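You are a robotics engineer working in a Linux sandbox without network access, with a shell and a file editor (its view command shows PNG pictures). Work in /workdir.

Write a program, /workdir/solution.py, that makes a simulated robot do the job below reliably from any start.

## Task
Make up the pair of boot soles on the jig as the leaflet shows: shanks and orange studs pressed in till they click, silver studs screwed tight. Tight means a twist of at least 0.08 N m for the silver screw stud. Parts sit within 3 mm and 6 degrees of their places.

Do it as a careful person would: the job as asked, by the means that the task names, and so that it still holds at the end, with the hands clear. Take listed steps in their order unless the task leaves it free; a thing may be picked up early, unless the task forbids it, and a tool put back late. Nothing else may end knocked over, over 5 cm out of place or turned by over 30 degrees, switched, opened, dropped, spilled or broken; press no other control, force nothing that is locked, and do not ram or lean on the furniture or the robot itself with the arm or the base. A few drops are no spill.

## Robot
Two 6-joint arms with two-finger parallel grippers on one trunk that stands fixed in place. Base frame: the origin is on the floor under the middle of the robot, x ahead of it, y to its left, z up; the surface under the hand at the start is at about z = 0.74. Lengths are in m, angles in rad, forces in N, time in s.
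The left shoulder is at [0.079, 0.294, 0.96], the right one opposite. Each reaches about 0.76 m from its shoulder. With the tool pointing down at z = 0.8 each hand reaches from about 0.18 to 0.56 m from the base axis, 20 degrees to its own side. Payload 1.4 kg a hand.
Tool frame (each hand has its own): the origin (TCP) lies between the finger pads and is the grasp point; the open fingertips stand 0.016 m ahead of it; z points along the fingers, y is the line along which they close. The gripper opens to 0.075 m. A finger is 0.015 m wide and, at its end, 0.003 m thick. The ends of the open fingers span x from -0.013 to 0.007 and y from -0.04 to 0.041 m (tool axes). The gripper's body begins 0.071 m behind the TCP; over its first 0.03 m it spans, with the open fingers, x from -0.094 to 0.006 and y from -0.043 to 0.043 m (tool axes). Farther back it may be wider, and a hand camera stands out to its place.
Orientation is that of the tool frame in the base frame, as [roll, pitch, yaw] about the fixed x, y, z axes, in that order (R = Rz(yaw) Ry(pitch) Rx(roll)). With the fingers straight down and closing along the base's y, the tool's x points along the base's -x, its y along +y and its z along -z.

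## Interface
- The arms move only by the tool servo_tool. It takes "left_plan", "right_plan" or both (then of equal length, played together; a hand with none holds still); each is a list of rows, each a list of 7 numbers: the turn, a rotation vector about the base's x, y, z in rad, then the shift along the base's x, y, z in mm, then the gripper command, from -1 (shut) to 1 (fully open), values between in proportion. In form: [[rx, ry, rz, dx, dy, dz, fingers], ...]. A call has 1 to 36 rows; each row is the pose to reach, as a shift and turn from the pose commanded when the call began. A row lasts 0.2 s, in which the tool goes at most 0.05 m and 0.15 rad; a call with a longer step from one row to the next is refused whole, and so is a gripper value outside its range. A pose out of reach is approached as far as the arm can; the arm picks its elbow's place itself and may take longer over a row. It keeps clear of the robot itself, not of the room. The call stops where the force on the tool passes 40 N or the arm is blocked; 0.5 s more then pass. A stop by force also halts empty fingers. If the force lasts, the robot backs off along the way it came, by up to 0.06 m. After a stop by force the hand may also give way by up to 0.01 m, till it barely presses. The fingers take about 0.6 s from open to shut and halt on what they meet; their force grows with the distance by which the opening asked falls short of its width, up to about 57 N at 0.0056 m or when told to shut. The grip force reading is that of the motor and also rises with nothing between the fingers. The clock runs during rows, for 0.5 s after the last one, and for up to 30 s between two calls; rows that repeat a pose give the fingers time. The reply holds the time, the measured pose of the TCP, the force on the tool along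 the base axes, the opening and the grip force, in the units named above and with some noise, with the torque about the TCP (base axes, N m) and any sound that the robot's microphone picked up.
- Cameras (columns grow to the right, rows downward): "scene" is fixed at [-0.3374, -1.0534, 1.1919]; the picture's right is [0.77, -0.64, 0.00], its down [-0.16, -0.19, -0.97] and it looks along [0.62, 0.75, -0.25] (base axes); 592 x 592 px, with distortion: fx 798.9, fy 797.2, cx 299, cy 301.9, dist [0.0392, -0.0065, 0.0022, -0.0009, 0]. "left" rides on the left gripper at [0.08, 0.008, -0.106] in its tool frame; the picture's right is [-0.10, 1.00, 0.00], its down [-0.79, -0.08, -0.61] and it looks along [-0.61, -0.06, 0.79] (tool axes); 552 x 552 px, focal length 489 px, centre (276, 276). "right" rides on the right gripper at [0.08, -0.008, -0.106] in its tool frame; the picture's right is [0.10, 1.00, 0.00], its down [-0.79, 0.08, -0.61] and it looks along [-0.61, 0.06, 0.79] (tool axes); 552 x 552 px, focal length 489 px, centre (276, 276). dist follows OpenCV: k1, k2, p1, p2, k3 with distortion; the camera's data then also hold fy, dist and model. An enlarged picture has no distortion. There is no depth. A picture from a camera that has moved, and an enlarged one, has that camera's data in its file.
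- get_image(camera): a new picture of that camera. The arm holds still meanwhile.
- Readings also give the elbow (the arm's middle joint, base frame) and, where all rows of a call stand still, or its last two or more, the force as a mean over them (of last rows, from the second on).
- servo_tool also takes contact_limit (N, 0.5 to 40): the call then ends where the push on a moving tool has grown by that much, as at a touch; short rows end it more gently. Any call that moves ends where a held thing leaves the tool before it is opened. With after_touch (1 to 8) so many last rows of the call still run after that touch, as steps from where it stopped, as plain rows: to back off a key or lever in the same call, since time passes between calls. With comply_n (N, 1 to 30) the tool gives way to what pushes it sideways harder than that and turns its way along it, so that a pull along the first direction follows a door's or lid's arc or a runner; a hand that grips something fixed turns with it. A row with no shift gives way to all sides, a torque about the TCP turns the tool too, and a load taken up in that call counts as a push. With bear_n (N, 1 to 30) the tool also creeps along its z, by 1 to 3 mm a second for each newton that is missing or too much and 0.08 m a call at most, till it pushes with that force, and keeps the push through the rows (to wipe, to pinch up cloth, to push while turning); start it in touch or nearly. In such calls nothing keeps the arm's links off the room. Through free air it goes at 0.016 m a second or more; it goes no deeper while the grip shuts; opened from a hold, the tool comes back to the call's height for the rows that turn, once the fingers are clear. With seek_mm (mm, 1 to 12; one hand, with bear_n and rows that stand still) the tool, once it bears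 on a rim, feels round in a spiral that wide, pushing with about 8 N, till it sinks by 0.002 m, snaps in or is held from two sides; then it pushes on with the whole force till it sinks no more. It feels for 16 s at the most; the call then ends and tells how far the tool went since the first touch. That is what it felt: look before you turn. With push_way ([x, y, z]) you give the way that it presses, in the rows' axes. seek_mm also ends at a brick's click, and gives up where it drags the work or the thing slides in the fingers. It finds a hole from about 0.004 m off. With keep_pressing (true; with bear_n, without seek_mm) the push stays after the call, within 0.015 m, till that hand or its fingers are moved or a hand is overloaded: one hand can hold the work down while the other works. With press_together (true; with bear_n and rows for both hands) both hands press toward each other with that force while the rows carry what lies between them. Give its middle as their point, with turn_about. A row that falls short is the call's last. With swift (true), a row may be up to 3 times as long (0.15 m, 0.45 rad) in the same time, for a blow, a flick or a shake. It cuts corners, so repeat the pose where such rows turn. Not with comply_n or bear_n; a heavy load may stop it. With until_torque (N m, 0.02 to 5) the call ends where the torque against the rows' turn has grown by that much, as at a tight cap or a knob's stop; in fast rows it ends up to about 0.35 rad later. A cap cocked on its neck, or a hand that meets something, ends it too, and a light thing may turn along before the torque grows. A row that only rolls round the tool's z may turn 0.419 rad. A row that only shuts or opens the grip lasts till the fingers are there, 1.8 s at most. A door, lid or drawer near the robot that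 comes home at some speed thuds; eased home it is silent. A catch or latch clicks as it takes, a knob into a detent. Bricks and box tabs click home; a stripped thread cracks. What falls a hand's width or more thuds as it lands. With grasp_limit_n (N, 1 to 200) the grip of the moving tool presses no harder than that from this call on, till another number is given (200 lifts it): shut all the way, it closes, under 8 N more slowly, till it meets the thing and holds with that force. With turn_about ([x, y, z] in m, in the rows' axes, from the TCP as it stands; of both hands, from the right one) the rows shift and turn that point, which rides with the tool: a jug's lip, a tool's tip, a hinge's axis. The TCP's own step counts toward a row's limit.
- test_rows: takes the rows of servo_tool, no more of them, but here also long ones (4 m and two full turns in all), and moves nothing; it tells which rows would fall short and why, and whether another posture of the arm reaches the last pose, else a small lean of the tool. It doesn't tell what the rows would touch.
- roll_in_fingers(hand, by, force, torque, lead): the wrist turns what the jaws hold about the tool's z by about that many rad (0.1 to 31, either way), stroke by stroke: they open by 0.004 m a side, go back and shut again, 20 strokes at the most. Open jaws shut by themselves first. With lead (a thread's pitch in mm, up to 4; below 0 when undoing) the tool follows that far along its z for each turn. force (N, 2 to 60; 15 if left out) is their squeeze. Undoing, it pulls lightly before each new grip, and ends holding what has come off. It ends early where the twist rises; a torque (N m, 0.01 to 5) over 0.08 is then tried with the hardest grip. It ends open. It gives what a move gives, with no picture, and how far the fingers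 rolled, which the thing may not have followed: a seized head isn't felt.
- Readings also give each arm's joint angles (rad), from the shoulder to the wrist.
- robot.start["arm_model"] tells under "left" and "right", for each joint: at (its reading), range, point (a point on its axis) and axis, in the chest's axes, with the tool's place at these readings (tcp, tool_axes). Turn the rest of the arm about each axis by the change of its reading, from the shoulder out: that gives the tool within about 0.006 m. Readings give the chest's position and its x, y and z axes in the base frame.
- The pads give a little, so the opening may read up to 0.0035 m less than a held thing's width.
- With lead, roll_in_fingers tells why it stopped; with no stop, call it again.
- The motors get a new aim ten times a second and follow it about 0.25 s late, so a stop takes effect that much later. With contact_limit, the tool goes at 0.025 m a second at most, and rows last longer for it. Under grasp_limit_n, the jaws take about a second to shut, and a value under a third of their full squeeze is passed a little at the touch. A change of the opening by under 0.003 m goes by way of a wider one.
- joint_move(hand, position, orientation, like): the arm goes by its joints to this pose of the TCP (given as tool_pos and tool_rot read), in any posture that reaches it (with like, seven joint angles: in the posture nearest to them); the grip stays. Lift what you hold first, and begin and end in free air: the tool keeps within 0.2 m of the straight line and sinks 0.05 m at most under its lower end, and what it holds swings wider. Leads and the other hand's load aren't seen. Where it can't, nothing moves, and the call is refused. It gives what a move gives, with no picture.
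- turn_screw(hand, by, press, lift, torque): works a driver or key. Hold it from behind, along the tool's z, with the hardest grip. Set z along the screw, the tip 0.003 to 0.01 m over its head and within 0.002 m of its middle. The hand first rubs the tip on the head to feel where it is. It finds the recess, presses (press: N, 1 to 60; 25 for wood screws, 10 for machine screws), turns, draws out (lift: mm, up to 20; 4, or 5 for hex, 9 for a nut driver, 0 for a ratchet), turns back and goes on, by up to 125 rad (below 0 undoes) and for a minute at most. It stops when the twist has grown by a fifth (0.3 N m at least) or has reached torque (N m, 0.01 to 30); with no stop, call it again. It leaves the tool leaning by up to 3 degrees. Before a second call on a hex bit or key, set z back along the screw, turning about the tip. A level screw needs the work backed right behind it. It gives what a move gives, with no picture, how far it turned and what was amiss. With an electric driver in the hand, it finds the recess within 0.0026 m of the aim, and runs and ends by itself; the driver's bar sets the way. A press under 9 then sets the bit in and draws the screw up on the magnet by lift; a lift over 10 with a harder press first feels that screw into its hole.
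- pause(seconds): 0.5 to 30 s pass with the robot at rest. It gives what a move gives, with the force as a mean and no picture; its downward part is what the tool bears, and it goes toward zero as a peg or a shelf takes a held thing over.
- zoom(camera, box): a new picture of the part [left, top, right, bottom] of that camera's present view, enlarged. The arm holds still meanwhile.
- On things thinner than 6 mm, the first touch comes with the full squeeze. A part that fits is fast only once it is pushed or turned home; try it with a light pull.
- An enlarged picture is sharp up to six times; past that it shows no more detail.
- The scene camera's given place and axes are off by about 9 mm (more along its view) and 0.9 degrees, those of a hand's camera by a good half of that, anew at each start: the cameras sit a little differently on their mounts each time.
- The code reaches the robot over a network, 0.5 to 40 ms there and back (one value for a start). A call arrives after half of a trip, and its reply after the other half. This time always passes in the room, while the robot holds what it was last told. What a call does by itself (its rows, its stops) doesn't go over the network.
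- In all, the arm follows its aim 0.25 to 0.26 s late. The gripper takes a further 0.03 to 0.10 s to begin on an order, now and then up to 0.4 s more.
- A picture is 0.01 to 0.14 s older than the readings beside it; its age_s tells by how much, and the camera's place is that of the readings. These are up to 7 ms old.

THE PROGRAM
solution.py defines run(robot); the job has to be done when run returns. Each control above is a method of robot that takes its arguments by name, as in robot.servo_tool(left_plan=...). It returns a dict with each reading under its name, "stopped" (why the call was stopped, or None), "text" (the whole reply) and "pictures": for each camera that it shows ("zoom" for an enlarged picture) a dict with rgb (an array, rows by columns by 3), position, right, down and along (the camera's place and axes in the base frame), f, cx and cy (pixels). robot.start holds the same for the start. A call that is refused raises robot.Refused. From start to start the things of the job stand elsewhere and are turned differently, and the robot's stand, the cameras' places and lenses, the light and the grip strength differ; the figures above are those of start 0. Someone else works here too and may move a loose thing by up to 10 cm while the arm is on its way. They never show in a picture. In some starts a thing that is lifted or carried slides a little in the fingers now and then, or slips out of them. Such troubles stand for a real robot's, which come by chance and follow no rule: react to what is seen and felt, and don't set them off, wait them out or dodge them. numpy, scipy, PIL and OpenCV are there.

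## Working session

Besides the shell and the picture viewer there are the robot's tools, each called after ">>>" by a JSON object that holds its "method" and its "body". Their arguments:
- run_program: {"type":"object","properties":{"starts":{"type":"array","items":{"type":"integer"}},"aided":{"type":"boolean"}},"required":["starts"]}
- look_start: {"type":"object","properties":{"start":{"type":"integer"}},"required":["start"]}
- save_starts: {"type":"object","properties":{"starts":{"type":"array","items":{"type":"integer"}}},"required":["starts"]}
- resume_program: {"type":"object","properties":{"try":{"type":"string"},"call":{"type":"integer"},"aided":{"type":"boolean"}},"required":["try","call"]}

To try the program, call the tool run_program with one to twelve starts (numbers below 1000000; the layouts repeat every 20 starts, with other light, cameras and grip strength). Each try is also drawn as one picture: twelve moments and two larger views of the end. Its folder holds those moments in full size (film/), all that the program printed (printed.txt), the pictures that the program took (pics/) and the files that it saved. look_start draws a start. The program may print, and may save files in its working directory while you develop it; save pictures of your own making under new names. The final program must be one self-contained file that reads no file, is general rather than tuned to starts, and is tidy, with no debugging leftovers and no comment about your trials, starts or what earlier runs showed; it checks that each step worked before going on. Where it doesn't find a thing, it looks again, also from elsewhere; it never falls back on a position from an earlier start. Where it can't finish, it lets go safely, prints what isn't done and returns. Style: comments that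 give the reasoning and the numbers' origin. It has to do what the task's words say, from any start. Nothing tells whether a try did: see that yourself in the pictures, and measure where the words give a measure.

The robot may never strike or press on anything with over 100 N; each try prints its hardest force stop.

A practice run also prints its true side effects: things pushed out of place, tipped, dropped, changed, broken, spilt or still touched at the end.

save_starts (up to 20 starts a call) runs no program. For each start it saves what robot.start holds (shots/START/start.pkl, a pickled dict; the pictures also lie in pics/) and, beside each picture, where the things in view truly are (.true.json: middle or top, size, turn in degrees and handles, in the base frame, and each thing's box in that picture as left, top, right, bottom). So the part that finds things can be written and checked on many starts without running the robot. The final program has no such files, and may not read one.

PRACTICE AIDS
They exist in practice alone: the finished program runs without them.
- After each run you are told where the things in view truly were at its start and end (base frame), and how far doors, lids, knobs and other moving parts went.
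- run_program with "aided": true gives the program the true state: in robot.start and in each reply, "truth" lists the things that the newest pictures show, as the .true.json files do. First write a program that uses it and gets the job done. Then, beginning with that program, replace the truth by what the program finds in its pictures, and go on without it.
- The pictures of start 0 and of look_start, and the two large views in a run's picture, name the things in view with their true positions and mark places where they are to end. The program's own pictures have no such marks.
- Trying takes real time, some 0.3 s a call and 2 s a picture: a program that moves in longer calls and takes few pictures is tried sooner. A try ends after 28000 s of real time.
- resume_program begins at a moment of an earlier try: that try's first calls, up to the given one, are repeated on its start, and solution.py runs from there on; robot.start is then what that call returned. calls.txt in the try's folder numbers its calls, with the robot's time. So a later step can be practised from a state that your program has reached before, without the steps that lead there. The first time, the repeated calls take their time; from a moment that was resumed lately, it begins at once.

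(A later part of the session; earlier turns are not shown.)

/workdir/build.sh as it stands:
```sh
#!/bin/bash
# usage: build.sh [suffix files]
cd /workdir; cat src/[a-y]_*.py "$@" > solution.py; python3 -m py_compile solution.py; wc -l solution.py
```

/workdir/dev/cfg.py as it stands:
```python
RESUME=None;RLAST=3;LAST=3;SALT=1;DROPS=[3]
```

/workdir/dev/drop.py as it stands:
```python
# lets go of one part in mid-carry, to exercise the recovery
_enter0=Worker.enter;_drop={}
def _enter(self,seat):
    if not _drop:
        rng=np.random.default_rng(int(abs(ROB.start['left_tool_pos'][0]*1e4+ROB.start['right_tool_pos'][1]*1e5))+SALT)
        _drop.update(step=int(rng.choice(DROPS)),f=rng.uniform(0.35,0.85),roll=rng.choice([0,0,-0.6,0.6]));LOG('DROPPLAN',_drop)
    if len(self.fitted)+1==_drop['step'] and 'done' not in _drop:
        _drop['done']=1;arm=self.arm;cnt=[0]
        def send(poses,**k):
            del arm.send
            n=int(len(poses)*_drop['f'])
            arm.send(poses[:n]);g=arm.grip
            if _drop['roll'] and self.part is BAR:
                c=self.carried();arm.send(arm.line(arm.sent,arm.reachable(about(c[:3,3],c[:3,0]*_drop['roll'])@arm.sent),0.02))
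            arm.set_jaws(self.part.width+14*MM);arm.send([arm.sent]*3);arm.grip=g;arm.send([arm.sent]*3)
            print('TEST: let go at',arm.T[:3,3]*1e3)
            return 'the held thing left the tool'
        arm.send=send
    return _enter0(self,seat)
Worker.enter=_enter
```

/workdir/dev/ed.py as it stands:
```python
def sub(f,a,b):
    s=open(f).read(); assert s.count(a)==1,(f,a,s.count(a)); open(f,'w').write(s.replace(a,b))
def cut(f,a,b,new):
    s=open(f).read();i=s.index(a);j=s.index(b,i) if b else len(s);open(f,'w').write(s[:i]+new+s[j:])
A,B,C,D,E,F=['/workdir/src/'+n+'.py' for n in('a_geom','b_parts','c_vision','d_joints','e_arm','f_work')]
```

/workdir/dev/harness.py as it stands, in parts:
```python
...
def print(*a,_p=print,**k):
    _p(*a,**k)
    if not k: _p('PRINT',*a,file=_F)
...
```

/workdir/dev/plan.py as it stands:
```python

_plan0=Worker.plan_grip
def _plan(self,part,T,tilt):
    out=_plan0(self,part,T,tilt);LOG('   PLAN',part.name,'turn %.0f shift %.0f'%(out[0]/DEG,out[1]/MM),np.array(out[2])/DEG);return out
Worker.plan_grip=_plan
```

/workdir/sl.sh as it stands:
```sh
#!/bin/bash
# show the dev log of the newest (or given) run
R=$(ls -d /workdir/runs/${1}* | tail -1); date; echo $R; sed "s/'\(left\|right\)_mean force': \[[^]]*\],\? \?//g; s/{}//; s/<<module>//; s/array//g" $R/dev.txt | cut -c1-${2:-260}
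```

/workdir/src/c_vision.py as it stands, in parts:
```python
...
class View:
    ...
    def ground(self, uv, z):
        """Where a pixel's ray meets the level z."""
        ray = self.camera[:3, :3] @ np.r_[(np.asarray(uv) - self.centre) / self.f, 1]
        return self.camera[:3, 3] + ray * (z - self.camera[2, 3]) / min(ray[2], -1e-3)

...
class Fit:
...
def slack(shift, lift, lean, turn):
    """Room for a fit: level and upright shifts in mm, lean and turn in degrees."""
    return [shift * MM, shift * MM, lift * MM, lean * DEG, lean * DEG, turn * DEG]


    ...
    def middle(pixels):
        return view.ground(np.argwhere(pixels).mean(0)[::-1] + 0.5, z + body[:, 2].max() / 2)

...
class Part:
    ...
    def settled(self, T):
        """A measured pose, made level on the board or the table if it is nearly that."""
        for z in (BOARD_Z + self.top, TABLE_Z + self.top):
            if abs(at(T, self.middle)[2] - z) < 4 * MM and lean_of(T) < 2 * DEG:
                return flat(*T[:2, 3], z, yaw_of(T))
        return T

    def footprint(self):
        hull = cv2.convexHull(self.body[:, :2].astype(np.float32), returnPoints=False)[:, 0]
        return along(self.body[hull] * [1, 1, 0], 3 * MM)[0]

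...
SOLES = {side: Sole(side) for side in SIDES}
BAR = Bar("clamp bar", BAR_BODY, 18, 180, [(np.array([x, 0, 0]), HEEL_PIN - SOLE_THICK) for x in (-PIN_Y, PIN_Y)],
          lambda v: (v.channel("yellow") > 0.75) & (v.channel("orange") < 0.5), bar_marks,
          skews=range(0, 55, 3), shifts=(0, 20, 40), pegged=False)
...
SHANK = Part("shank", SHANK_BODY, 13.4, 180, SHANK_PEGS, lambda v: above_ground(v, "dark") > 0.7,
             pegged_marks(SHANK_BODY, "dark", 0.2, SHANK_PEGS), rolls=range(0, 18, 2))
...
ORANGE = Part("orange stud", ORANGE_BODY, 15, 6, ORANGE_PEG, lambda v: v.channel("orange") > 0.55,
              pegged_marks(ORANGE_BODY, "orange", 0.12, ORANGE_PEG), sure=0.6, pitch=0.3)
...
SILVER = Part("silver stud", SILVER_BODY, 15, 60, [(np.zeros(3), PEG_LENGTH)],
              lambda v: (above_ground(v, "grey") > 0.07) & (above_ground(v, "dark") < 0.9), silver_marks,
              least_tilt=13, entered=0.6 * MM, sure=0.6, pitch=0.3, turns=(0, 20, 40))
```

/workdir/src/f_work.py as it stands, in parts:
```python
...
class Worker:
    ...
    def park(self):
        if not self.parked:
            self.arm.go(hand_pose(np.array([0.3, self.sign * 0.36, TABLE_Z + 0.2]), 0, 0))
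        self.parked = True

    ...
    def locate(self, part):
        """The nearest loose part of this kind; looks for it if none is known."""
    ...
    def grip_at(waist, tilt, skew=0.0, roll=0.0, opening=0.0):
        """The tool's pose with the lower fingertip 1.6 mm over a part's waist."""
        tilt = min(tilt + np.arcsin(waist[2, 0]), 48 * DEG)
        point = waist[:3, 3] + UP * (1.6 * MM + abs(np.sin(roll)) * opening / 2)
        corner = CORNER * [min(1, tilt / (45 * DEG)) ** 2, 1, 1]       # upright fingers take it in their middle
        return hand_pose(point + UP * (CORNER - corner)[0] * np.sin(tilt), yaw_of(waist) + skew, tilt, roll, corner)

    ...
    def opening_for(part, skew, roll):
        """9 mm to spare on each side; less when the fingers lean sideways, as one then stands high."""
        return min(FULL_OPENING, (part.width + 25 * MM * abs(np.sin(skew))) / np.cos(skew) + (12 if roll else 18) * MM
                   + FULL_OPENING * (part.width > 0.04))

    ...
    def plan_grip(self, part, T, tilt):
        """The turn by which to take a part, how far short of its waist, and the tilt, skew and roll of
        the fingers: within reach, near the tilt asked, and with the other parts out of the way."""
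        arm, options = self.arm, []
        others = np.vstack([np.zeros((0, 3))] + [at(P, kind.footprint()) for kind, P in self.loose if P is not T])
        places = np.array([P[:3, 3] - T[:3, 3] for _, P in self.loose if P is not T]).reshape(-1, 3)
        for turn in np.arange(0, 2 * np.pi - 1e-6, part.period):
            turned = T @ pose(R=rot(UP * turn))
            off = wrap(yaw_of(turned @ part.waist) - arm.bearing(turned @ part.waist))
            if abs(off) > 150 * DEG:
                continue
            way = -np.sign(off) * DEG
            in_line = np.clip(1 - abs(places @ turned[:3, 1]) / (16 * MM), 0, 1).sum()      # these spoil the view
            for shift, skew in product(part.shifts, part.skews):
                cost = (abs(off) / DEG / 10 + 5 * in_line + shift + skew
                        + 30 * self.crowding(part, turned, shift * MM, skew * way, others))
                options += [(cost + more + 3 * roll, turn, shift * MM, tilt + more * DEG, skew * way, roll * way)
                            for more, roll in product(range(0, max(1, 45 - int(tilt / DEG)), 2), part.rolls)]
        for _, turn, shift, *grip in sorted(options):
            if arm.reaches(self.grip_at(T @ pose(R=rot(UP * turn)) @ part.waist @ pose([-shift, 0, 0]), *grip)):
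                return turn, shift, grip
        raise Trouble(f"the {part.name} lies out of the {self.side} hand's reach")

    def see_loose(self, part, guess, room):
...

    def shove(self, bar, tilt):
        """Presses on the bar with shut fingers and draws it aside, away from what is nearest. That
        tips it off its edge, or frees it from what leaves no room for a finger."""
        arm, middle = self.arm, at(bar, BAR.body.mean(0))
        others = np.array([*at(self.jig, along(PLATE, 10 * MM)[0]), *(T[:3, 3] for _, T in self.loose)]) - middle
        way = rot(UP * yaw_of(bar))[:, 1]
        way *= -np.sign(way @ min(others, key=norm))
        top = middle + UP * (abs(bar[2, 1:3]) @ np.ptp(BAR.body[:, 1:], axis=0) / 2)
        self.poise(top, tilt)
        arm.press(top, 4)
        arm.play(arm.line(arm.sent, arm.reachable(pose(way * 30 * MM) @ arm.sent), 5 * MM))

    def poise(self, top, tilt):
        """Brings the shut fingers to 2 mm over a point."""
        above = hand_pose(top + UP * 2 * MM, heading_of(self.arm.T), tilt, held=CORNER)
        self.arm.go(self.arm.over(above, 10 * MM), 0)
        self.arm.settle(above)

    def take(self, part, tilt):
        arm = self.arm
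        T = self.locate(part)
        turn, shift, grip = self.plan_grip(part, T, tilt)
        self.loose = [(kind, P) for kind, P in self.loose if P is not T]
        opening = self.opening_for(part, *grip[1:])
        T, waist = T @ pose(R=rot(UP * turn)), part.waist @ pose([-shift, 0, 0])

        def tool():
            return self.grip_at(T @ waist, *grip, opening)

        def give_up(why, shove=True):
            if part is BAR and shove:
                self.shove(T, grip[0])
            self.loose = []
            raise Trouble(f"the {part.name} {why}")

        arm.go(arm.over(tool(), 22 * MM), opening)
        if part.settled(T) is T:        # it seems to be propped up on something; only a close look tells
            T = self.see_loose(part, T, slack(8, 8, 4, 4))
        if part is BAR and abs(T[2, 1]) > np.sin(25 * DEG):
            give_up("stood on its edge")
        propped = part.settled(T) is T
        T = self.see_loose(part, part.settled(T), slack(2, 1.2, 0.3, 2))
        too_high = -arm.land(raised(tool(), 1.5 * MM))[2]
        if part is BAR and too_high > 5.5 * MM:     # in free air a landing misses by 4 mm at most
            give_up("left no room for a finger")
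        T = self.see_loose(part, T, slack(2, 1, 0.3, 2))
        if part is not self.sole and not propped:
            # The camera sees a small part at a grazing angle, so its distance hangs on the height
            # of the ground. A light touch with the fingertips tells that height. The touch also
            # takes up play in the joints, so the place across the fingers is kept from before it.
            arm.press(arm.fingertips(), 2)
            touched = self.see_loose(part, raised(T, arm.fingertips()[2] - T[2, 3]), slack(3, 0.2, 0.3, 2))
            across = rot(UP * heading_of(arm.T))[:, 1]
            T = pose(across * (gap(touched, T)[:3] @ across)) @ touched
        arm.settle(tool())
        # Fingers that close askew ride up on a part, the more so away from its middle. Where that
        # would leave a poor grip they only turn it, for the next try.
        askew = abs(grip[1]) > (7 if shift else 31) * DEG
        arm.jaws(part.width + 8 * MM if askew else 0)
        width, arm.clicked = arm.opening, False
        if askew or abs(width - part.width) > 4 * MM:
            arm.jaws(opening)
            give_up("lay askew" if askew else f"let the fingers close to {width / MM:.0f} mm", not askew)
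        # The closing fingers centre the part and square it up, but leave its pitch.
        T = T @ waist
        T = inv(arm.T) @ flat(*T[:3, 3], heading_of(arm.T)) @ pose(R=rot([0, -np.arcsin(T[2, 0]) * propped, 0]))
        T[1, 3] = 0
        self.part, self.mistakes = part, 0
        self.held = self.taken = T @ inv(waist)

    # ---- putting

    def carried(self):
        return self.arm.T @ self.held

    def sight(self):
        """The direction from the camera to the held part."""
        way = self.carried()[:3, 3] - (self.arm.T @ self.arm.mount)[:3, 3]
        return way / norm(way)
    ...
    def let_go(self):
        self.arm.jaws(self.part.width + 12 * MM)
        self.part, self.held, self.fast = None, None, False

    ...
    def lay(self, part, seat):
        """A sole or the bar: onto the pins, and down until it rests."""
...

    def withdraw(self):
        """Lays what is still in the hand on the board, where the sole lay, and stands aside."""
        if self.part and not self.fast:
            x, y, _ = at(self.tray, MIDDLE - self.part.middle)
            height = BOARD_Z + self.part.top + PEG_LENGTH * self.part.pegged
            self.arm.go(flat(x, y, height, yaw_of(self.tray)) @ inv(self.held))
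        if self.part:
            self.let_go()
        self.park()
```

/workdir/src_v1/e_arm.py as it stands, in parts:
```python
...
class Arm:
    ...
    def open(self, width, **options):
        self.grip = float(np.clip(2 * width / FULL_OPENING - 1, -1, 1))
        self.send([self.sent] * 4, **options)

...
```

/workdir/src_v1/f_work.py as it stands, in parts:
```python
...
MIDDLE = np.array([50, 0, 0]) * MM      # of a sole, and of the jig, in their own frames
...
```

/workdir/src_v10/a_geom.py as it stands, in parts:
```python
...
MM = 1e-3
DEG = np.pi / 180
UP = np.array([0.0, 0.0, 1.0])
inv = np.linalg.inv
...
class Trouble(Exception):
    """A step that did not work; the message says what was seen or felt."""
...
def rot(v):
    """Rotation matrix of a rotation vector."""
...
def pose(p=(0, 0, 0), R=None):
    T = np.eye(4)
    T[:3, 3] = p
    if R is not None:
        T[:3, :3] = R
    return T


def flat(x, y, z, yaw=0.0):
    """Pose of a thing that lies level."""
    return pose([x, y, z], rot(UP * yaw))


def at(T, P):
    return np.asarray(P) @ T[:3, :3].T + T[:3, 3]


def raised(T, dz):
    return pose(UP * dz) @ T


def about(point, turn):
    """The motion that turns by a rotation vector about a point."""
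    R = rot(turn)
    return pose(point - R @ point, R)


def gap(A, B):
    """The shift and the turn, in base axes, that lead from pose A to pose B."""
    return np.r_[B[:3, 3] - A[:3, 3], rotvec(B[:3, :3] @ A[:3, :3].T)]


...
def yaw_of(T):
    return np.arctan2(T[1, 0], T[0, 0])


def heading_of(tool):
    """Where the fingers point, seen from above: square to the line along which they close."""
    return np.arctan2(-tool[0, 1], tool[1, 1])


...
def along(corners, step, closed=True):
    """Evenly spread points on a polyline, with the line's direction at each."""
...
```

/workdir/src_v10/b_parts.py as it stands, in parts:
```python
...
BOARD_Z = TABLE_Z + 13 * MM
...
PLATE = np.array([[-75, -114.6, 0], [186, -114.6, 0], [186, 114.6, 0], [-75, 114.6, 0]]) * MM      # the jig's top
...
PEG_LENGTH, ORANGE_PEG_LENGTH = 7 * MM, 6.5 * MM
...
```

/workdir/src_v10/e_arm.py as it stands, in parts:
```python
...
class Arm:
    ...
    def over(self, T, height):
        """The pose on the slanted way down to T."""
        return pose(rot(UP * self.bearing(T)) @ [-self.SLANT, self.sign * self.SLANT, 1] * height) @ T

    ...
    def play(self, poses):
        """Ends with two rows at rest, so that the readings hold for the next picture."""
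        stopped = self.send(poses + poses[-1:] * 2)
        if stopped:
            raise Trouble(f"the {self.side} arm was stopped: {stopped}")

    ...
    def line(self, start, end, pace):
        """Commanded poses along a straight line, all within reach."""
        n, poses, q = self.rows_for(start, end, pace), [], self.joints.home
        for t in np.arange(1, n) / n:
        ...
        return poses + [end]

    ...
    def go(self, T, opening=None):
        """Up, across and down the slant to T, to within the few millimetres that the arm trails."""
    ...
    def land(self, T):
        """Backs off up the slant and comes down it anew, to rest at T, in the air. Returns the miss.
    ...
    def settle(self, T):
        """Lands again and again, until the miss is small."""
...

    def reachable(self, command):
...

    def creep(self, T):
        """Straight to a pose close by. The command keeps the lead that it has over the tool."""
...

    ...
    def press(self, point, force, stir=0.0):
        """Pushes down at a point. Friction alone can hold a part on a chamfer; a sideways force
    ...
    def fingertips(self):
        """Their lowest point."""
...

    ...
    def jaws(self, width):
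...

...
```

```bash
cd /workdir && python3 - <<'E'
exec(open('/workdir/dev/ed.py').read())
sub(C,'''    def footprint(self):''','''    def unrolled(self, T):
        """A pose with any roll about the part's length taken out, as the closing fingers will do."""
        return T @ about(UP * self.body[:, 2].mean(), [-np.arctan2(T[2, 1], T[2, 2]), 0, 0])

    def footprint(self):''')
sub(F,'''[at(P, kind.footprint()) for kind, P in self.loose if P is not T])''','''[at(P, kind.footprint()) for kind, P in self.loose])''')
sub(F,'''for _, P in self.loose if P is not T]).reshape''','''for _, P in self.loose]).reshape''')
cut(F,'    def shove(self','    def poise(','''    def shove(self, bar, tilt):
        """Presses on the bar with shut fingers and draws it away from what is nearest, to make room for a finger."""
        arm, top = self.arm, at(bar, UP * BAR.body[:, 2].max())
        others = np.array([*at(self.jig, along(PLATE, 10 * MM)[0]), *(T[:3, 3] for _, T in self.loose)]) - top
        way = -bar[:3, 1] * np.sign(bar[:3, 1] @ min(others, key=norm))
        self.poise(top, tilt)
        arm.press(top, 4)
        arm.play(arm.line(arm.sent, arm.reachable(pose(way * 35 * MM) @ arm.sent), 5 * MM))

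''')
cut(F,'    def take(self','    # ---- putting','''    def take(self, part, tilt):
        arm = self.arm
        T = self.locate(part)
        self.loose = [(kind, P) for kind, P in self.loose if P is not T]
        turn, shift, grip = self.plan_grip(part, part.unrolled(T), tilt)
        opening = self.opening_for(part, *grip[1:])
        T, waist = T @ pose(R=rot(UP * turn)), part.waist @ pose([-shift, 0, 0])

        def tool():
            return self.grip_at(part.unrolled(T) @ waist, *grip, opening)

        def give_up(why, shove):
            if part is BAR and shove:
                self.shove(part.unrolled(T), grip[0])
            self.loose = []
            raise Trouble(f"the {part.name} {why}")

        arm.go(arm.over(tool(), 22 * MM), opening)
        if part.settled(T) is T:        # it seems to be propped up on something; only a close look tells
            T = self.see_loose(part, T, slack(8, 8, 4, 4))
        propped = part.settled(T) is T
        T = self.see_loose(part, part.settled(T), slack(2, 1.2, 0.3, 2))
        too_high = -arm.land(raised(tool(), 1.5 * MM))[2]
        if part is BAR and too_high > 5.5 * MM:     # in free air a landing misses by 4 mm at most
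            give_up("left no room for a finger", True)
        T = self.see_loose(part, T, slack(2, 1, 0.3, 2))
        if part is not self.sole and not propped:
            # The camera sees a small part at a grazing angle, so its distance hangs on the height
            # of the ground. A light touch with the fingertips tells that height. The touch also
            # takes up play in the joints, so the place across the fingers is kept from before it.
            arm.press(arm.fingertips(), 2)
            touched = self.see_loose(part, raised(T, arm.fingertips()[2] - T[2, 3]), slack(3, 0.2, 0.3, 2))
            across = rot(UP * heading_of(arm.T))[:, 1]
            T = pose(across * (gap(touched, T)[:3] @ across)) @ touched
        arm.settle(tool())
        # Fingers that close askew ride up on a part, the more so away from its middle. Where that
        # would leave a poor grip they only turn it, for the next try.
        askew = abs(grip[1]) > (7 if shift else 31) * DEG
        arm.jaws(part.width + 8 * MM if askew else 0)
        width, arm.clicked = arm.opening, False
        on_edge = part is BAR and abs(width - BAR.body[:, 2].max()) < 3 * MM
        if askew or abs(width - part.width) > 4 * MM and not on_edge:
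            arm.jaws(opening)
            give_up("lay askew" if askew else f"let the fingers close to {width / MM:.0f} mm", not askew)
        # The closing fingers centre the part and square it up, but leave its pitch.
        T = part.unrolled(T) @ waist
        T = inv(arm.T) @ flat(*T[:3, 3], heading_of(arm.T)) @ pose(R=rot([0, -np.arcsin(T[2, 0]) * propped, 0]))
        T[1, 3] = 0
        self.part, self.mistakes = part, 0
        self.held = self.taken = T @ inv(waist)
        if on_edge:     # leaning by over 29 degrees, it falls flat
            self.put_back(pose(UP * 9 * MM, rot([self.sign * 40 * DEG, 0, 0])))
            give_up("stood on its edge", False)

    def put_back(self, lie):
        """Lays the part in the hand on the board, where the sole lay."""
        x, y, _ = at(self.tray, MIDDLE - self.part.middle)
        self.arm.go(flat(x, y, BOARD_Z + self.part.top, yaw_of(self.tray)) @ lie @ inv(self.held))
        self.let_go()

''')
cut(F,'    def withdraw(self','        self.park()','''    def withdraw(self):
        """Lets go of what is still in the hand, and stands aside."""
        if self.fast:
            self.let_go()
        elif self.part:
            self.put_back(pose(UP * PEG_LENGTH * self.part.pegged))
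''')
E
tail -12 src/f_work.py; python3 -c "
exec(open('/workdir/dev/lib.py').read())
for p in (BAR,SHANK,ORANGE,SILVER,SOLES['left']): print(p.body[:,2].mean())"; awk 'length>120{print FILENAME": "FNR}' src/*.py
```

```text
        except Trouble:
            return False

    def withdraw(self):
        """Lets go of what is still in the hand, and stands aside."""
        if self.fast:
            self.let_go()
        elif self.part:
            self.put_back(pose(UP * PEG_LENGTH * self.part.pegged))
        self.park()


0.0064666666666666674
0.005533333333333333
0.008499999999999999
0.012470370370370373
-0.0045000000000000005
```

```bash
cd /workdir && python3 - <<'E'
exec(open('/workdir/dev/ed.py').read())
sub(C,'''        return T @ about(UP * self.body[:, 2].mean(), [-np.arctan2(T[2, 1], T[2, 2]), 0, 0])''','''        centre = (self.body.min(0) + self.body.max(0)) / 2
        return T @ about(centre, [-np.arctan2(T[2, 1], T[2, 2]), 0, 0])''')
E
sed -i 's/f=rng.uniform(0.35,0.85)/f=rng.uniform(0.3,0.85)/' dev/drop.py
./build.sh dev/harness.py dev/cfg.py dev/real.py dev/plan.py dev/drop.py
```

```text
1689 solution.py
```

>>> {"method": "run_program", "body": {"starts": [40,42,48,43,45,62]}}

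```text
start 40: the program ran to its end; ended at 331 s after 183 calls; force stops 0; side effects: none; picture: runs/037_start40/film.png
truly, at the start (base frame, m): left boot sole middle [0.575, 0.362, 0.757], turned -92.0 degrees; right boot sole middle [0.552, -0.437, 0.757], turned -84.0 degrees; yellow clamp bar middle [0.645, -0.313, 0.758], turned -86.0 degrees; black shank middle [0.616, 0.234, 0.754], turned 0.0 degrees; orange stud middle [0.521, 0.209, 0.756], turned -90.0 degrees; orange stud middle [0.52, 0.259, 0.756], turned -90.0 degrees; orange stud middle [0.566, 0.209, 0.756], turned -90.0 degrees; orange stud middle [0.565, 0.259, 0.756], turned -90.0 degrees; silver screw stud middle [0.476, 0.208, 0.757], turned -90.0 degrees; silver screw stud middle [0.475, 0.258, 0.757], turned -90.0 degrees; black shank middle [0.584, -0.306, 0.754], turned 4.0 degrees; orange stud middle [0.488, -0.288, 0.756], turned -86.0 degrees; orange stud middle [0.491, -0.337, 0.756], turned -86.0 degrees; orange stud middle [0.533, -0.285, 0.756], turned -86.0 degrees; orange stud middle [0.536, -0.335, 0.756], turned -86.0 degrees; silver screw stud middle [0.443, -0.29, 0.757], turned -86.0 degrees
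truly, at the end (base frame, m): left boot sole middle [0.567, 0.069, 0.756], turned -90.0 degrees; right boot sole middle [0.566, -0.039, 0.756], turned -90.0 degrees; yellow clamp bar middle [0.511, 0.015, 0.766], turned 90.0 degrees; orange stud middle [0.521, 0.209, 0.756], turned -90.0 degrees; orange stud middle [0.52, 0.259, 0.756], turned -90.0 degrees; silver screw stud middle [0.476, 0.208, 0.757], turned -90.0 degrees; silver screw stud middle [0.475, 0.258, 0.757], turned -90.0 degrees; black shank middle [0.584, -0.306, 0.754], turned 4.0 degrees; orange stud middle [0.488, -0.288, 0.756], turned -86.0 degrees; orange stud middle [0.491, -0.337, 0.756], turned -86.0 degrees; orange stud middle [0.533, -0.285, 0.756], turned -86.0 degrees; orange stud middle [0.536, -0.335, 0.756], turned -86.0 degrees; silver screw stud middle [0.443, -0.29, 0.757], turned -86.0 degrees; silver screw stud middle [0.446, -0.34, 0.757], turned -86.0 degrees; sole jig middle [0.567, 0.015, 0.758], turned -90.0 degrees; left sole board middle [0.575, 0.304, 0.746], turned -90.0 degrees
TEST: let go at [500.4 -11.8 826.5]
Trying again: the right arm was stopped: the held thing left the tool.
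Trying again: the clamp bar stood on its edge.
Trying again: the right arm was stopped: stopped in row 12 (right hand): the held thing left the tool; the commanded pose is now the measured one.
Trying again: the right arm was stopped: stopped in row 11 (right hand): the held thing left the tool; the commanded pose is now the measured one.
Trying again: the clamp bar stood on its edge.

start 42: the program ran to its end; ended at 302 s after 164 calls; force stops 0; side effects: none; picture: runs/037_start42/film.png
truly, at the start (base frame, m): left boot sole middle [0.557, 0.375, 0.757], turned -85.0 degrees; right boot sole middle [0.561, -0.442, 0.757], turned -87.0 degrees; yellow clamp bar middle [0.658, -0.322, 0.758], turned -89.0 degrees; black shank middle [0.612, 0.253, 0.754], turned 7.0 degrees; orange stud middle [0.521, 0.216, 0.756], turned -83.0 degrees; orange stud middle [0.515, 0.266, 0.756], turned -83.0 degrees; orange stud middle [0.566, 0.222, 0.756], turned -83.0 degrees; orange stud middle [0.56, 0.271, 0.756], turned -83.0 degrees; silver screw stud middle [0.476, 0.211, 0.757], turned -83.0 degrees; silver screw stud middle [0.47, 0.26, 0.757], turned -83.0 degrees; black shank middle [0.598, -0.313, 0.754], turned 1.0 degrees; orange stud middle [0.502, -0.291, 0.756], turned -89.0 degrees; orange stud middle [0.504, -0.341, 0.756], turned -89.0 degrees; orange stud middle [0.547, -0.29, 0.756], turned -89.0 degrees; orange stud middle [0.549, -0.34, 0.756], turned -89.0 degrees; silver screw stud middle [0.457, -0.292, 0.757], turned -89.0 degrees
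truly, at the end (base frame, m): left boot sole middle [0.567, 0.069, 0.756], turned -90.0 degrees; right boot sole middle [0.567, -0.039, 0.756], turned -90.0 degrees; yellow clamp bar middle [0.51, 0.015, 0.766], turned 90.0 degrees; orange stud middle [0.521, 0.216, 0.756], turned -83.0 degrees; orange stud middle [0.515, 0.266, 0.756], turned -83.0 degrees; orange stud middle [0.56, 0.271, 0.756], turned -83.0 degrees; silver screw stud middle [0.476, 0.211, 0.757], turned -83.0 degrees; silver screw stud middle [0.47, 0.26, 0.757], turned -83.0 degrees; black shank middle [0.598, -0.314, 0.754], turned 1.0 degrees; orange stud middle [0.502, -0.291, 0.756], turned -89.0 degrees; orange stud middle [0.504, -0.341, 0.756], turned -89.0 degrees; orange stud middle [0.547, -0.29, 0.756], turned -89.0 degrees; orange stud middle [0.549, -0.34, 0.756], turned -89.0 degrees; silver screw stud middle [0.457, -0.292, 0.757], turned -89.0 degrees; silver screw stud middle [0.459, -0.342, 0.757], turned -89.0 degrees; sole jig middle [0.567, 0.015, 0.758], turned -90.0 degrees
Trying again: the clamp bar is no longer where it was seen.
TEST: let go at [505.8 -17.8 824.0]
Trying again: the right arm was stopped: the held thing left the tool.
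Trying again: the clamp bar stood on its edge.
Trying again: the clamp bar stood on its edge.
Trying again: the clamp bar is no longer where it was seen.
Trying again: the clamp bar stood on its edge.

start 48: the program ran to its end; ended at 257 s after 143 calls; force stops 0; side effects: none; picture: runs/037_start48/film.png
truly, at the start (base frame, m): left boot sole middle [0.556, 0.37, 0.757], turned -86.0 degrees; right boot sole middle [0.567, -0.428, 0.757], turned -88.0 degrees; yellow clamp bar middle [0.667, -0.31, 0.758], turned -90.0 degrees; black shank middle [0.61, 0.247, 0.754], turned 6.0 degrees; orange stud middle [0.519, 0.212, 0.756], turned -84.0 degrees; orange stud middle [0.513, 0.262, 0.756], turned -84.0 degrees; orange stud middle [0.563, 0.217, 0.756], turned -84.0 degrees; orange stud middle [0.558, 0.267, 0.756], turned -84.0 degrees; silver screw stud middle [0.474, 0.207, 0.757], turned -84.0 degrees; silver screw stud middle [0.468, 0.257, 0.757], turned -84.0 degrees; black shank middle [0.607, -0.3, 0.754], turned 0.0 degrees; orange stud middle [0.512, -0.275, 0.756], turned -90.0 degrees; orange stud middle [0.512, -0.325, 0.756], turned -90.0 degrees; orange stud middle [0.557, -0.275, 0.756], turned -90.0 degrees; orange stud middle [0.557, -0.325, 0.756], turned -90.0 degrees; silver screw stud middle [0.467, -0.275, 0.757], turned -90.0 degrees
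truly, at the end (base frame, m): left boot sole middle [0.567, 0.069, 0.756], turned -90.0 degrees; right boot sole middle [0.567, -0.039, 0.756], turned -90.0 degrees; yellow clamp bar middle [0.511, 0.015, 0.766], turned 90.0 degrees; black shank middle [0.61, 0.247, 0.754], turned 6.0 degrees; orange stud middle [0.519, 0.212, 0.756], turned -84.0 degrees; orange stud middle [0.513, 0.262, 0.756], turned -84.0 degrees; orange stud middle [0.558, 0.267, 0.756], turned -84.0 degrees; silver screw stud middle [0.474, 0.207, 0.757], turned -84.0 degrees; silver screw stud middle [0.468, 0.257, 0.757], turned -84.0 degrees; black shank middle [0.607, -0.3, 0.754], turned 0.0 degrees; orange stud middle [0.512, -0.275, 0.756], turned -90.0 degrees; orange stud middle [0.512, -0.325, 0.756], turned -90.0 degrees; orange stud middle [0.557, -0.275, 0.756], turned -90.0 degrees; orange stud middle [0.557, -0.325, 0.756], turned -90.0 degrees; silver screw stud middle [0.467, -0.275, 0.757], turned -90.0 degrees; silver screw stud middle [0.467, -0.325, 0.757], turned -90.0 degrees
Trying again: the clamp bar lay askew.
TEST: let go at [519.5 -36.6 818.2]
Trying again: the right arm was stopped: the held thing left the tool.

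start 43: the program ran to its end; ended at 239 s after 136 calls; force stops 0; side effects: none; picture: runs/037_start43/film.png
truly, at the start (base frame, m): left boot sole middle [0.581, 0.353, 0.757], turned -97.0 degrees; right boot sole middle [0.567, -0.428, 0.757], turned -88.0 degrees; yellow clamp bar middle [0.667, -0.31, 0.758], turned -90.0 degrees; black shank middle [0.61, 0.222, 0.754], turned -5.0 degrees; orange stud middle [0.513, 0.205, 0.756], turned -95.0 degrees; orange stud middle [0.517, 0.255, 0.756], turned -95.0 degrees; orange stud middle [0.558, 0.201, 0.756], turned -95.0 degrees; orange stud middle [0.562, 0.251, 0.756], turned -95.0 degrees; silver screw stud middle [0.468, 0.209, 0.757], turned -95.0 degrees; silver screw stud middle [0.472, 0.258, 0.757], turned -95.0 degrees; black shank middle [0.607, -0.3, 0.754], turned 0.0 degrees; orange stud middle [0.512, -0.275, 0.756], turned -90.0 degrees; orange stud middle [0.512, -0.325, 0.756], turned -90.0 degrees; orange stud middle [0.557, -0.275, 0.756], turned -90.0 degrees; orange stud middle [0.557, -0.325, 0.756], turned -90.0 degrees; silver screw stud middle [0.467, -0.275, 0.757], turned -90.0 degrees
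truly, at the end (base frame, m): left boot sole middle [0.567, 0.068, 0.756], turned -90.0 degrees; right boot sole middle [0.567, -0.039, 0.756], turned -90.0 degrees; yellow clamp bar middle [0.511, 0.015, 0.766], turned 90.0 degrees; black shank middle [0.61, 0.222, 0.754], turned -5.0 degrees; orange stud middle [0.513, 0.205, 0.756], turned -95.0 degrees; orange stud middle [0.517, 0.255, 0.756], turned -95.0 degrees; orange stud middle [0.558, 0.201, 0.756], turned -95.0 degrees; orange stud middle [0.562, 0.251, 0.756], turned -95.0 degrees; silver screw stud middle [0.468, 0.209, 0.757], turned -95.0 degrees; silver screw stud middle [0.472, 0.258, 0.757], turned -95.0 degrees; black shank middle [0.607, -0.3, 0.754], turned 0.0 degrees; orange stud middle [0.512, -0.275, 0.756], turned -90.0 degrees; orange stud middle [0.512, -0.325, 0.756], turned -90.0 degrees; orange stud middle [0.557, -0.275, 0.756], turned -90.0 degrees; orange stud middle [0.557, -0.325, 0.756], turned -90.0 degrees; silver screw stud middle [0.467, -0.275, 0.757], turned -90.0 degrees
Trying again: the clamp bar lay askew.
TEST: let go at [584.4 -126.1 798.7]
Trying again: the right arm was stopped: the held thing left the tool.

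start 45: the program ran to its end; ended at 270 s after 145 calls; force stops 0; side effects: none; picture: runs/037_start45/film.png
truly, at the start (base frame, m): left boot sole middle [0.567, 0.343, 0.757], turned -92.0 degrees; right boot sole middle [0.555, -0.433, 0.757], turned -86.0 degrees; yellow clamp bar middle [0.651, -0.313, 0.758], turned -88.0 degrees; black shank middle [0.607, 0.215, 0.754], turned 0.0 degrees; orange stud middle [0.512, 0.19, 0.756], turned -90.0 degrees; orange stud middle [0.512, 0.24, 0.756], turned -90.0 degrees; orange stud middle [0.557, 0.19, 0.756], turned -90.0 degrees; orange stud middle [0.557, 0.24, 0.756], turned -90.0 degrees; silver screw stud middle [0.467, 0.19, 0.757], turned -90.0 degrees; silver screw stud middle [0.467, 0.24, 0.757], turned -90.0 degrees; black shank middle [0.591, -0.304, 0.754], turned 2.0 degrees; orange stud middle [0.495, -0.282, 0.756], turned -88.0 degrees; orange stud middle [0.497, -0.332, 0.756], turned -88.0 degrees; orange stud middle [0.54, -0.281, 0.756], turned -88.0 degrees; orange stud middle [0.542, -0.331, 0.756], turned -88.0 degrees; silver screw stud middle [0.45, -0.284, 0.757], turned -88.0 degrees
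truly, at the end (base frame, m): left boot sole middle [0.567, 0.069, 0.756], turned -90.0 degrees; right boot sole middle [0.567, -0.039, 0.756], turned -90.0 degrees; yellow clamp bar middle [0.511, 0.015, 0.766], turned 90.0 degrees; orange stud middle [0.512, 0.19, 0.756], turned -90.0 degrees; orange stud middle [0.512, 0.24, 0.756], turned -90.0 degrees; silver screw stud middle [0.467, 0.19, 0.757], turned -90.0 degrees; silver screw stud middle [0.467, 0.24, 0.757], turned -90.0 degrees; black shank middle [0.591, -0.304, 0.754], turned 2.0 degrees; orange stud middle [0.495, -0.282, 0.756], turned -88.0 degrees; orange stud middle [0.497, -0.332, 0.756], turned -88.0 degrees; orange stud middle [0.54, -0.281, 0.756], turned -88.0 degrees; orange stud middle [0.542, -0.331, 0.756], turned -88.0 degrees; silver screw stud middle [0.45, -0.284, 0.757], turned -88.0 degrees; silver screw stud middle [0.452, -0.333, 0.757], turned -88.0 degrees; sole jig middle [0.567, 0.015, 0.758], turned -90.0 degrees; left sole board middle [0.567, 0.285, 0.746], turned -90.0 degrees
TEST: let go at [547.0 -100.7 819.7]
Trying again: the right arm was stopped: the held thing left the tool.
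Trying again: the clamp bar left no room for a finger.
Trying again: the clamp bar left no room for a finger.

start 62: the program ran to its end; ended at 218 s after 122 calls; force stops 0; side effects: none; picture: runs/037_start62/film.png
truly, at the start (base frame, m): left boot sole middle [0.557, 0.375, 0.757], turned -85.0 degrees; right boot sole middle [0.561, -0.442, 0.757], turned -87.0 degrees; yellow clamp bar middle [0.658, -0.322, 0.758], turned -89.0 degrees; black shank middle [0.612, 0.253, 0.754], turned 7.0 degrees; orange stud middle [0.521, 0.216, 0.756], turned -83.0 degrees; orange stud middle [0.515, 0.266, 0.756], turned -83.0 degrees; orange stud middle [0.566, 0.222, 0.756], turned -83.0 degrees; orange stud middle [0.56, 0.271, 0.756], turned -83.0 degrees; silver screw stud middle [0.476, 0.211, 0.757], turned -83.0 degrees; silver screw stud middle [0.47, 0.26, 0.757], turned -83.0 degrees; black shank middle [0.598, -0.313, 0.754], turned 1.0 degrees; orange stud middle [0.502, -0.291, 0.756], turned -89.0 degrees; orange stud middle [0.504, -0.341, 0.756], turned -89.0 degrees; orange stud middle [0.547, -0.29, 0.756], turned -89.0 degrees; orange stud middle [0.549, -0.34, 0.756], turned -89.0 degrees; silver screw stud middle [0.457, -0.292, 0.757], turned -89.0 degrees
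truly, at the end (base frame, m): left boot sole middle [0.567, 0.069, 0.756], turned -90.0 degrees; right boot sole middle [0.567, -0.039, 0.756], turned -90.0 degrees; yellow clamp bar middle [0.51, 0.015, 0.766], turned 90.0 degrees; black shank middle [0.612, 0.253, 0.754], turned 7.0 degrees; orange stud middle [0.521, 0.216, 0.756], turned -83.0 degrees; orange stud middle [0.515, 0.266, 0.756], turned -83.0 degrees; orange stud middle [0.566, 0.222, 0.756], turned -83.0 degrees; orange stud middle [0.56, 0.271, 0.756], turned -83.0 degrees; silver screw stud middle [0.476, 0.211, 0.757], turned -83.0 degrees; silver screw stud middle [0.47, 0.26, 0.757], turned -83.0 degrees; black shank middle [0.598, -0.313, 0.754], turned 1.0 degrees; orange stud middle [0.502, -0.291, 0.756], turned -89.0 degrees; orange stud middle [0.504, -0.341, 0.756], turned -89.0 degrees; orange stud middle [0.547, -0.29, 0.756], turned -89.0 degrees; orange stud middle [0.549, -0.34, 0.756], turned -89.0 degrees; silver screw stud middle [0.457, -0.292, 0.757], turned -89.0 degrees
Trying again: the clamp bar lay askew.
TEST: let go at [604.6 -176.3 817.1]
Trying again: the right arm was stopped: the held thing left the tool.
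Trying again: the clamp bar is no longer where it was seen.
```

```bash
cd /workdir && for r in 037_start42 037_start40; do ./sl.sh $r 400 | grep 'put_back\|PRINT\|PLAN cl\|jaws<take' | sed 's/ M \[[^]]*\]//; s/doubt \[[^]]*\]//; s/<take<once//; s/Trying again//' | cut -c1-150 | tail -22; done
```

```text
#84 t=161.2  right jaws  (3, ([0.0, 0.0, 0.0])) -> [645.8 -394.0 769.4] F [-3.3, -0.9, -0.1] w 0.0173 50.9   2.3s
PRINT TEST: let go at [505.8 -17.8 824.0]
PRINT : the right arm was stopped: the held thing left the tool.
   PLAN clamp bar turn 0 shift 0 [25.0 -0.0 -0.0]
#109 t=209.6  right jaws  (3, ([0.0, 0.0, 0.0])) -> [489.0 -7.3 785.3] F [0.2, -0.3, 0.2] w 0.0096 50.4   2.6s
#110 t=215.5  right go<put_back<take  (26, ([62.9, -426.5, -7.7])) -> [547.3 -431.2 772.1] F [-1.1, -0.1, -0.4] w 0.0096 51.2   6.4s
#111 t=216.8  right jaws<let_go<put_back  (3, ([0.0, 0.0, 0.0])) -> [548.2 -433.5 775.1] F [-1.2, 0.0, 0.5] w 0.0298 0.6   1.4s
PRINT : the clamp bar stood on its edge.
   PLAN clamp bar turn 0 shift 0 [25.0 -0.0 -0.0]
#121 t=232.6  right jaws  (3, ([0.0, 0.0, 0.0])) -> [547.5 -443.9 773.9] F [-0.2, -0.3, 0.6] w 0.0099 50.8   2.9s
#122 t=237.1  right go<put_back<take  (19, ([3.5, 11.0, 3.2])) -> [548.1 -431.6 773.1] F [-2.0, -0.1, -0.2] w 0.0099 51.5   7.0s
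#123 t=238.5  right jaws<let_go<put_back  (3, ([0.0, 0.0, 0.0])) -> [549.7 -433.1 775.3] F [-0.9, -0.3, -0.3] w 0.0301 0.4   2.4s
PRINT : the clamp bar stood on its edge.
   PLAN clamp bar turn 0 shift 0 [25.0 -0.0 -0.0]
PRINT : the clamp bar is no longer where it was seen.
   PLAN clamp bar turn 0 shift 0 [25.0 -0.0 -0.0]
#139 t=261.8  right jaws  (3, ([0.0, 0.0, 0.0])) -> [528.8 -447.3 780.8] F [-2.9, 0.2, 0.2] w 0.0095 51.5   2.3s
#140 t=266.0  right go<put_back<take  (18, ([21.7, 14.5, -4.1])) -> [550.1 -433.4 776.2] F [-2.1, 0.5, 0.4] w 0.0095 51.4   6.2s
#141 t=267.4  right jaws<let_go<put_back  (3, ([0.0, 0.0, 0.0])) -> [551.2 -433.5 776.8] F [-0.7, -0.5, 1.1] w 0.0295 0.5   2.8s
PRINT : the clamp bar stood on its edge.
   PLAN clamp bar turn 0 shift 0 [25.0 -0.0 -0.0]
#152 t=284.1  right jaws  (3, ([0.0, 0.0, 0.0])) -> [561.1 -440.8 772.4] F [-2.2, 0.5, 0.5] w 0.0174 50.7   1.3s
PRINT TEST: let go at [500.4 -11.8 826.5]
PRINT : the right arm was stopped: the held thing left the tool.
   PLAN clamp bar turn 0 shift 0 [25.0 -0.0 -0.0]
#120 t=223.3  right jaws  (3, ([0.0, 0.0, 0.0])) -> [489.0 3.7 772.6] F [-1.8, -1.6, 0.2] w 0.0097 57.4   3.3s
#121 t=229.4  right go<put_back<take  (27, ([52.7, -427.0, 7.0])) -> [534.2 -422.7 775.1] F [-2.0, -0.1, 0.8] w 0.0097 57.6   13.8s
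#122 t=230.7  right jaws<let_go<put_back  (3, ([0.0, 0.0, 0.0])) -> [537.8 -427.1 781.7] F [0.2, 0.2, 0.8] w 0.0298 0.1   2.7s
PRINT : the clamp bar stood on its edge.
   PLAN clamp bar turn 0 shift 0 [25.0 -0.0 -0.0]
#134 t=251.5  right jaws  (3, ([0.0, 0.0, 0.0])) -> [530.7 -439.1 776.8] F [0.1, 0.2, 0.0] w 0.01 57.3   2.3s
#135 t=254.5  right go<put_back<take  (19, ([12.2, 15.6, 4.8])) -> [535.1 -432.9 818.9] F [-1.2, 0.7, 0.1] w 0.0 39.9 stopped in row 12 (right hand): 
PRINT : the right arm was stopped: stopped in row 12 (right hand): the held thing left the tool; the commanded pose is now the measured one.
   PLAN clamp bar turn 0 shift 0 [25.0 -0.0 -0.0]
#145 t=270.4  right jaws  (3, ([0.0, 0.0, 0.0])) -> [523.2 -440.9 776.4] F [-2.4, 0.1, 0.8] w 0.0097 56.8   2.3s
#146 t=273.2  right go<put_back<take  (19, ([16.1, 16.9, 6.5])) -> [532.6 -437.8 822.5] F [-0.6, 0.4, 0.8] w 0.0001 43.4 stopped in row 11 (right hand
PRINT : the right arm was stopped: stopped in row 11 (right hand): the held thing left the tool; the commanded pose is now the measured one.
   PLAN clamp bar turn 0 shift 0 [25.0 -0.0 -0.0]
#156 t=288.5  right jaws  (3, ([0.0, 0.0, 0.0])) -> [514.2 -438.5 776.9] F [-2.0, 0.7, -0.3] w 0.0099 56.8   1.8s
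#157 t=293.0  right go<put_back<take  (19, ([24.3, 15.0, 4.5])) -> [537.4 -424.4 778.6] F [-0.8, -0.4, 0.3] w 0.0099 57.2   6.5s
#158 t=294.3  right jaws<let_go<put_back  (3, ([0.0, 0.0, 0.0])) -> [539.0 -426.6 781.5] F [0.3, 0.0, 0.0] w 0.0295 0.1   2.9s
PRINT : the clamp bar stood on its edge.
   PLAN clamp bar turn 0 shift 0 [25.0 -0.0 -0.0]
#169 t=310.6  right jaws  (3, ([0.0, 0.0, 0.0])) -> [536.9 -427.2 774.3] F [-2.6, 0.6, 0.5] w 0.0174 57.4   1.5s
```

```bash
cd /workdir && python3 - <<'E'
exec(open('/workdir/dev/ed.py').read())
sub(F,'''        if on_edge:     # leaning by over 29 degrees, it falls flat
            self.put_back(pose(UP * 9 * MM, rot([self.sign * 40 * DEG, 0, 0])))
''','''        if on_edge:     # leaning by over 29 degrees it falls flat, unless a rising finger rights it again
            self.put_back(pose(UP * 11 * MM, rot([self.sign * 45 * DEG, 0, 0])))
            arm.creep(arm.T @ pose([0, 0, -30 * MM]))
''')
E
sed -i 's/f=rng.uniform(0.3,0.85),roll=rng.choice(\[0,0,-0.6,0.6\])/f=rng.uniform(0.6,0.85),roll=rng.choice([-0.9,0.9])/' dev/drop.py
./build.sh dev/harness.py dev/cfg.py dev/real.py dev/plan.py dev/drop.py
```

```text
1690 solution.py
```

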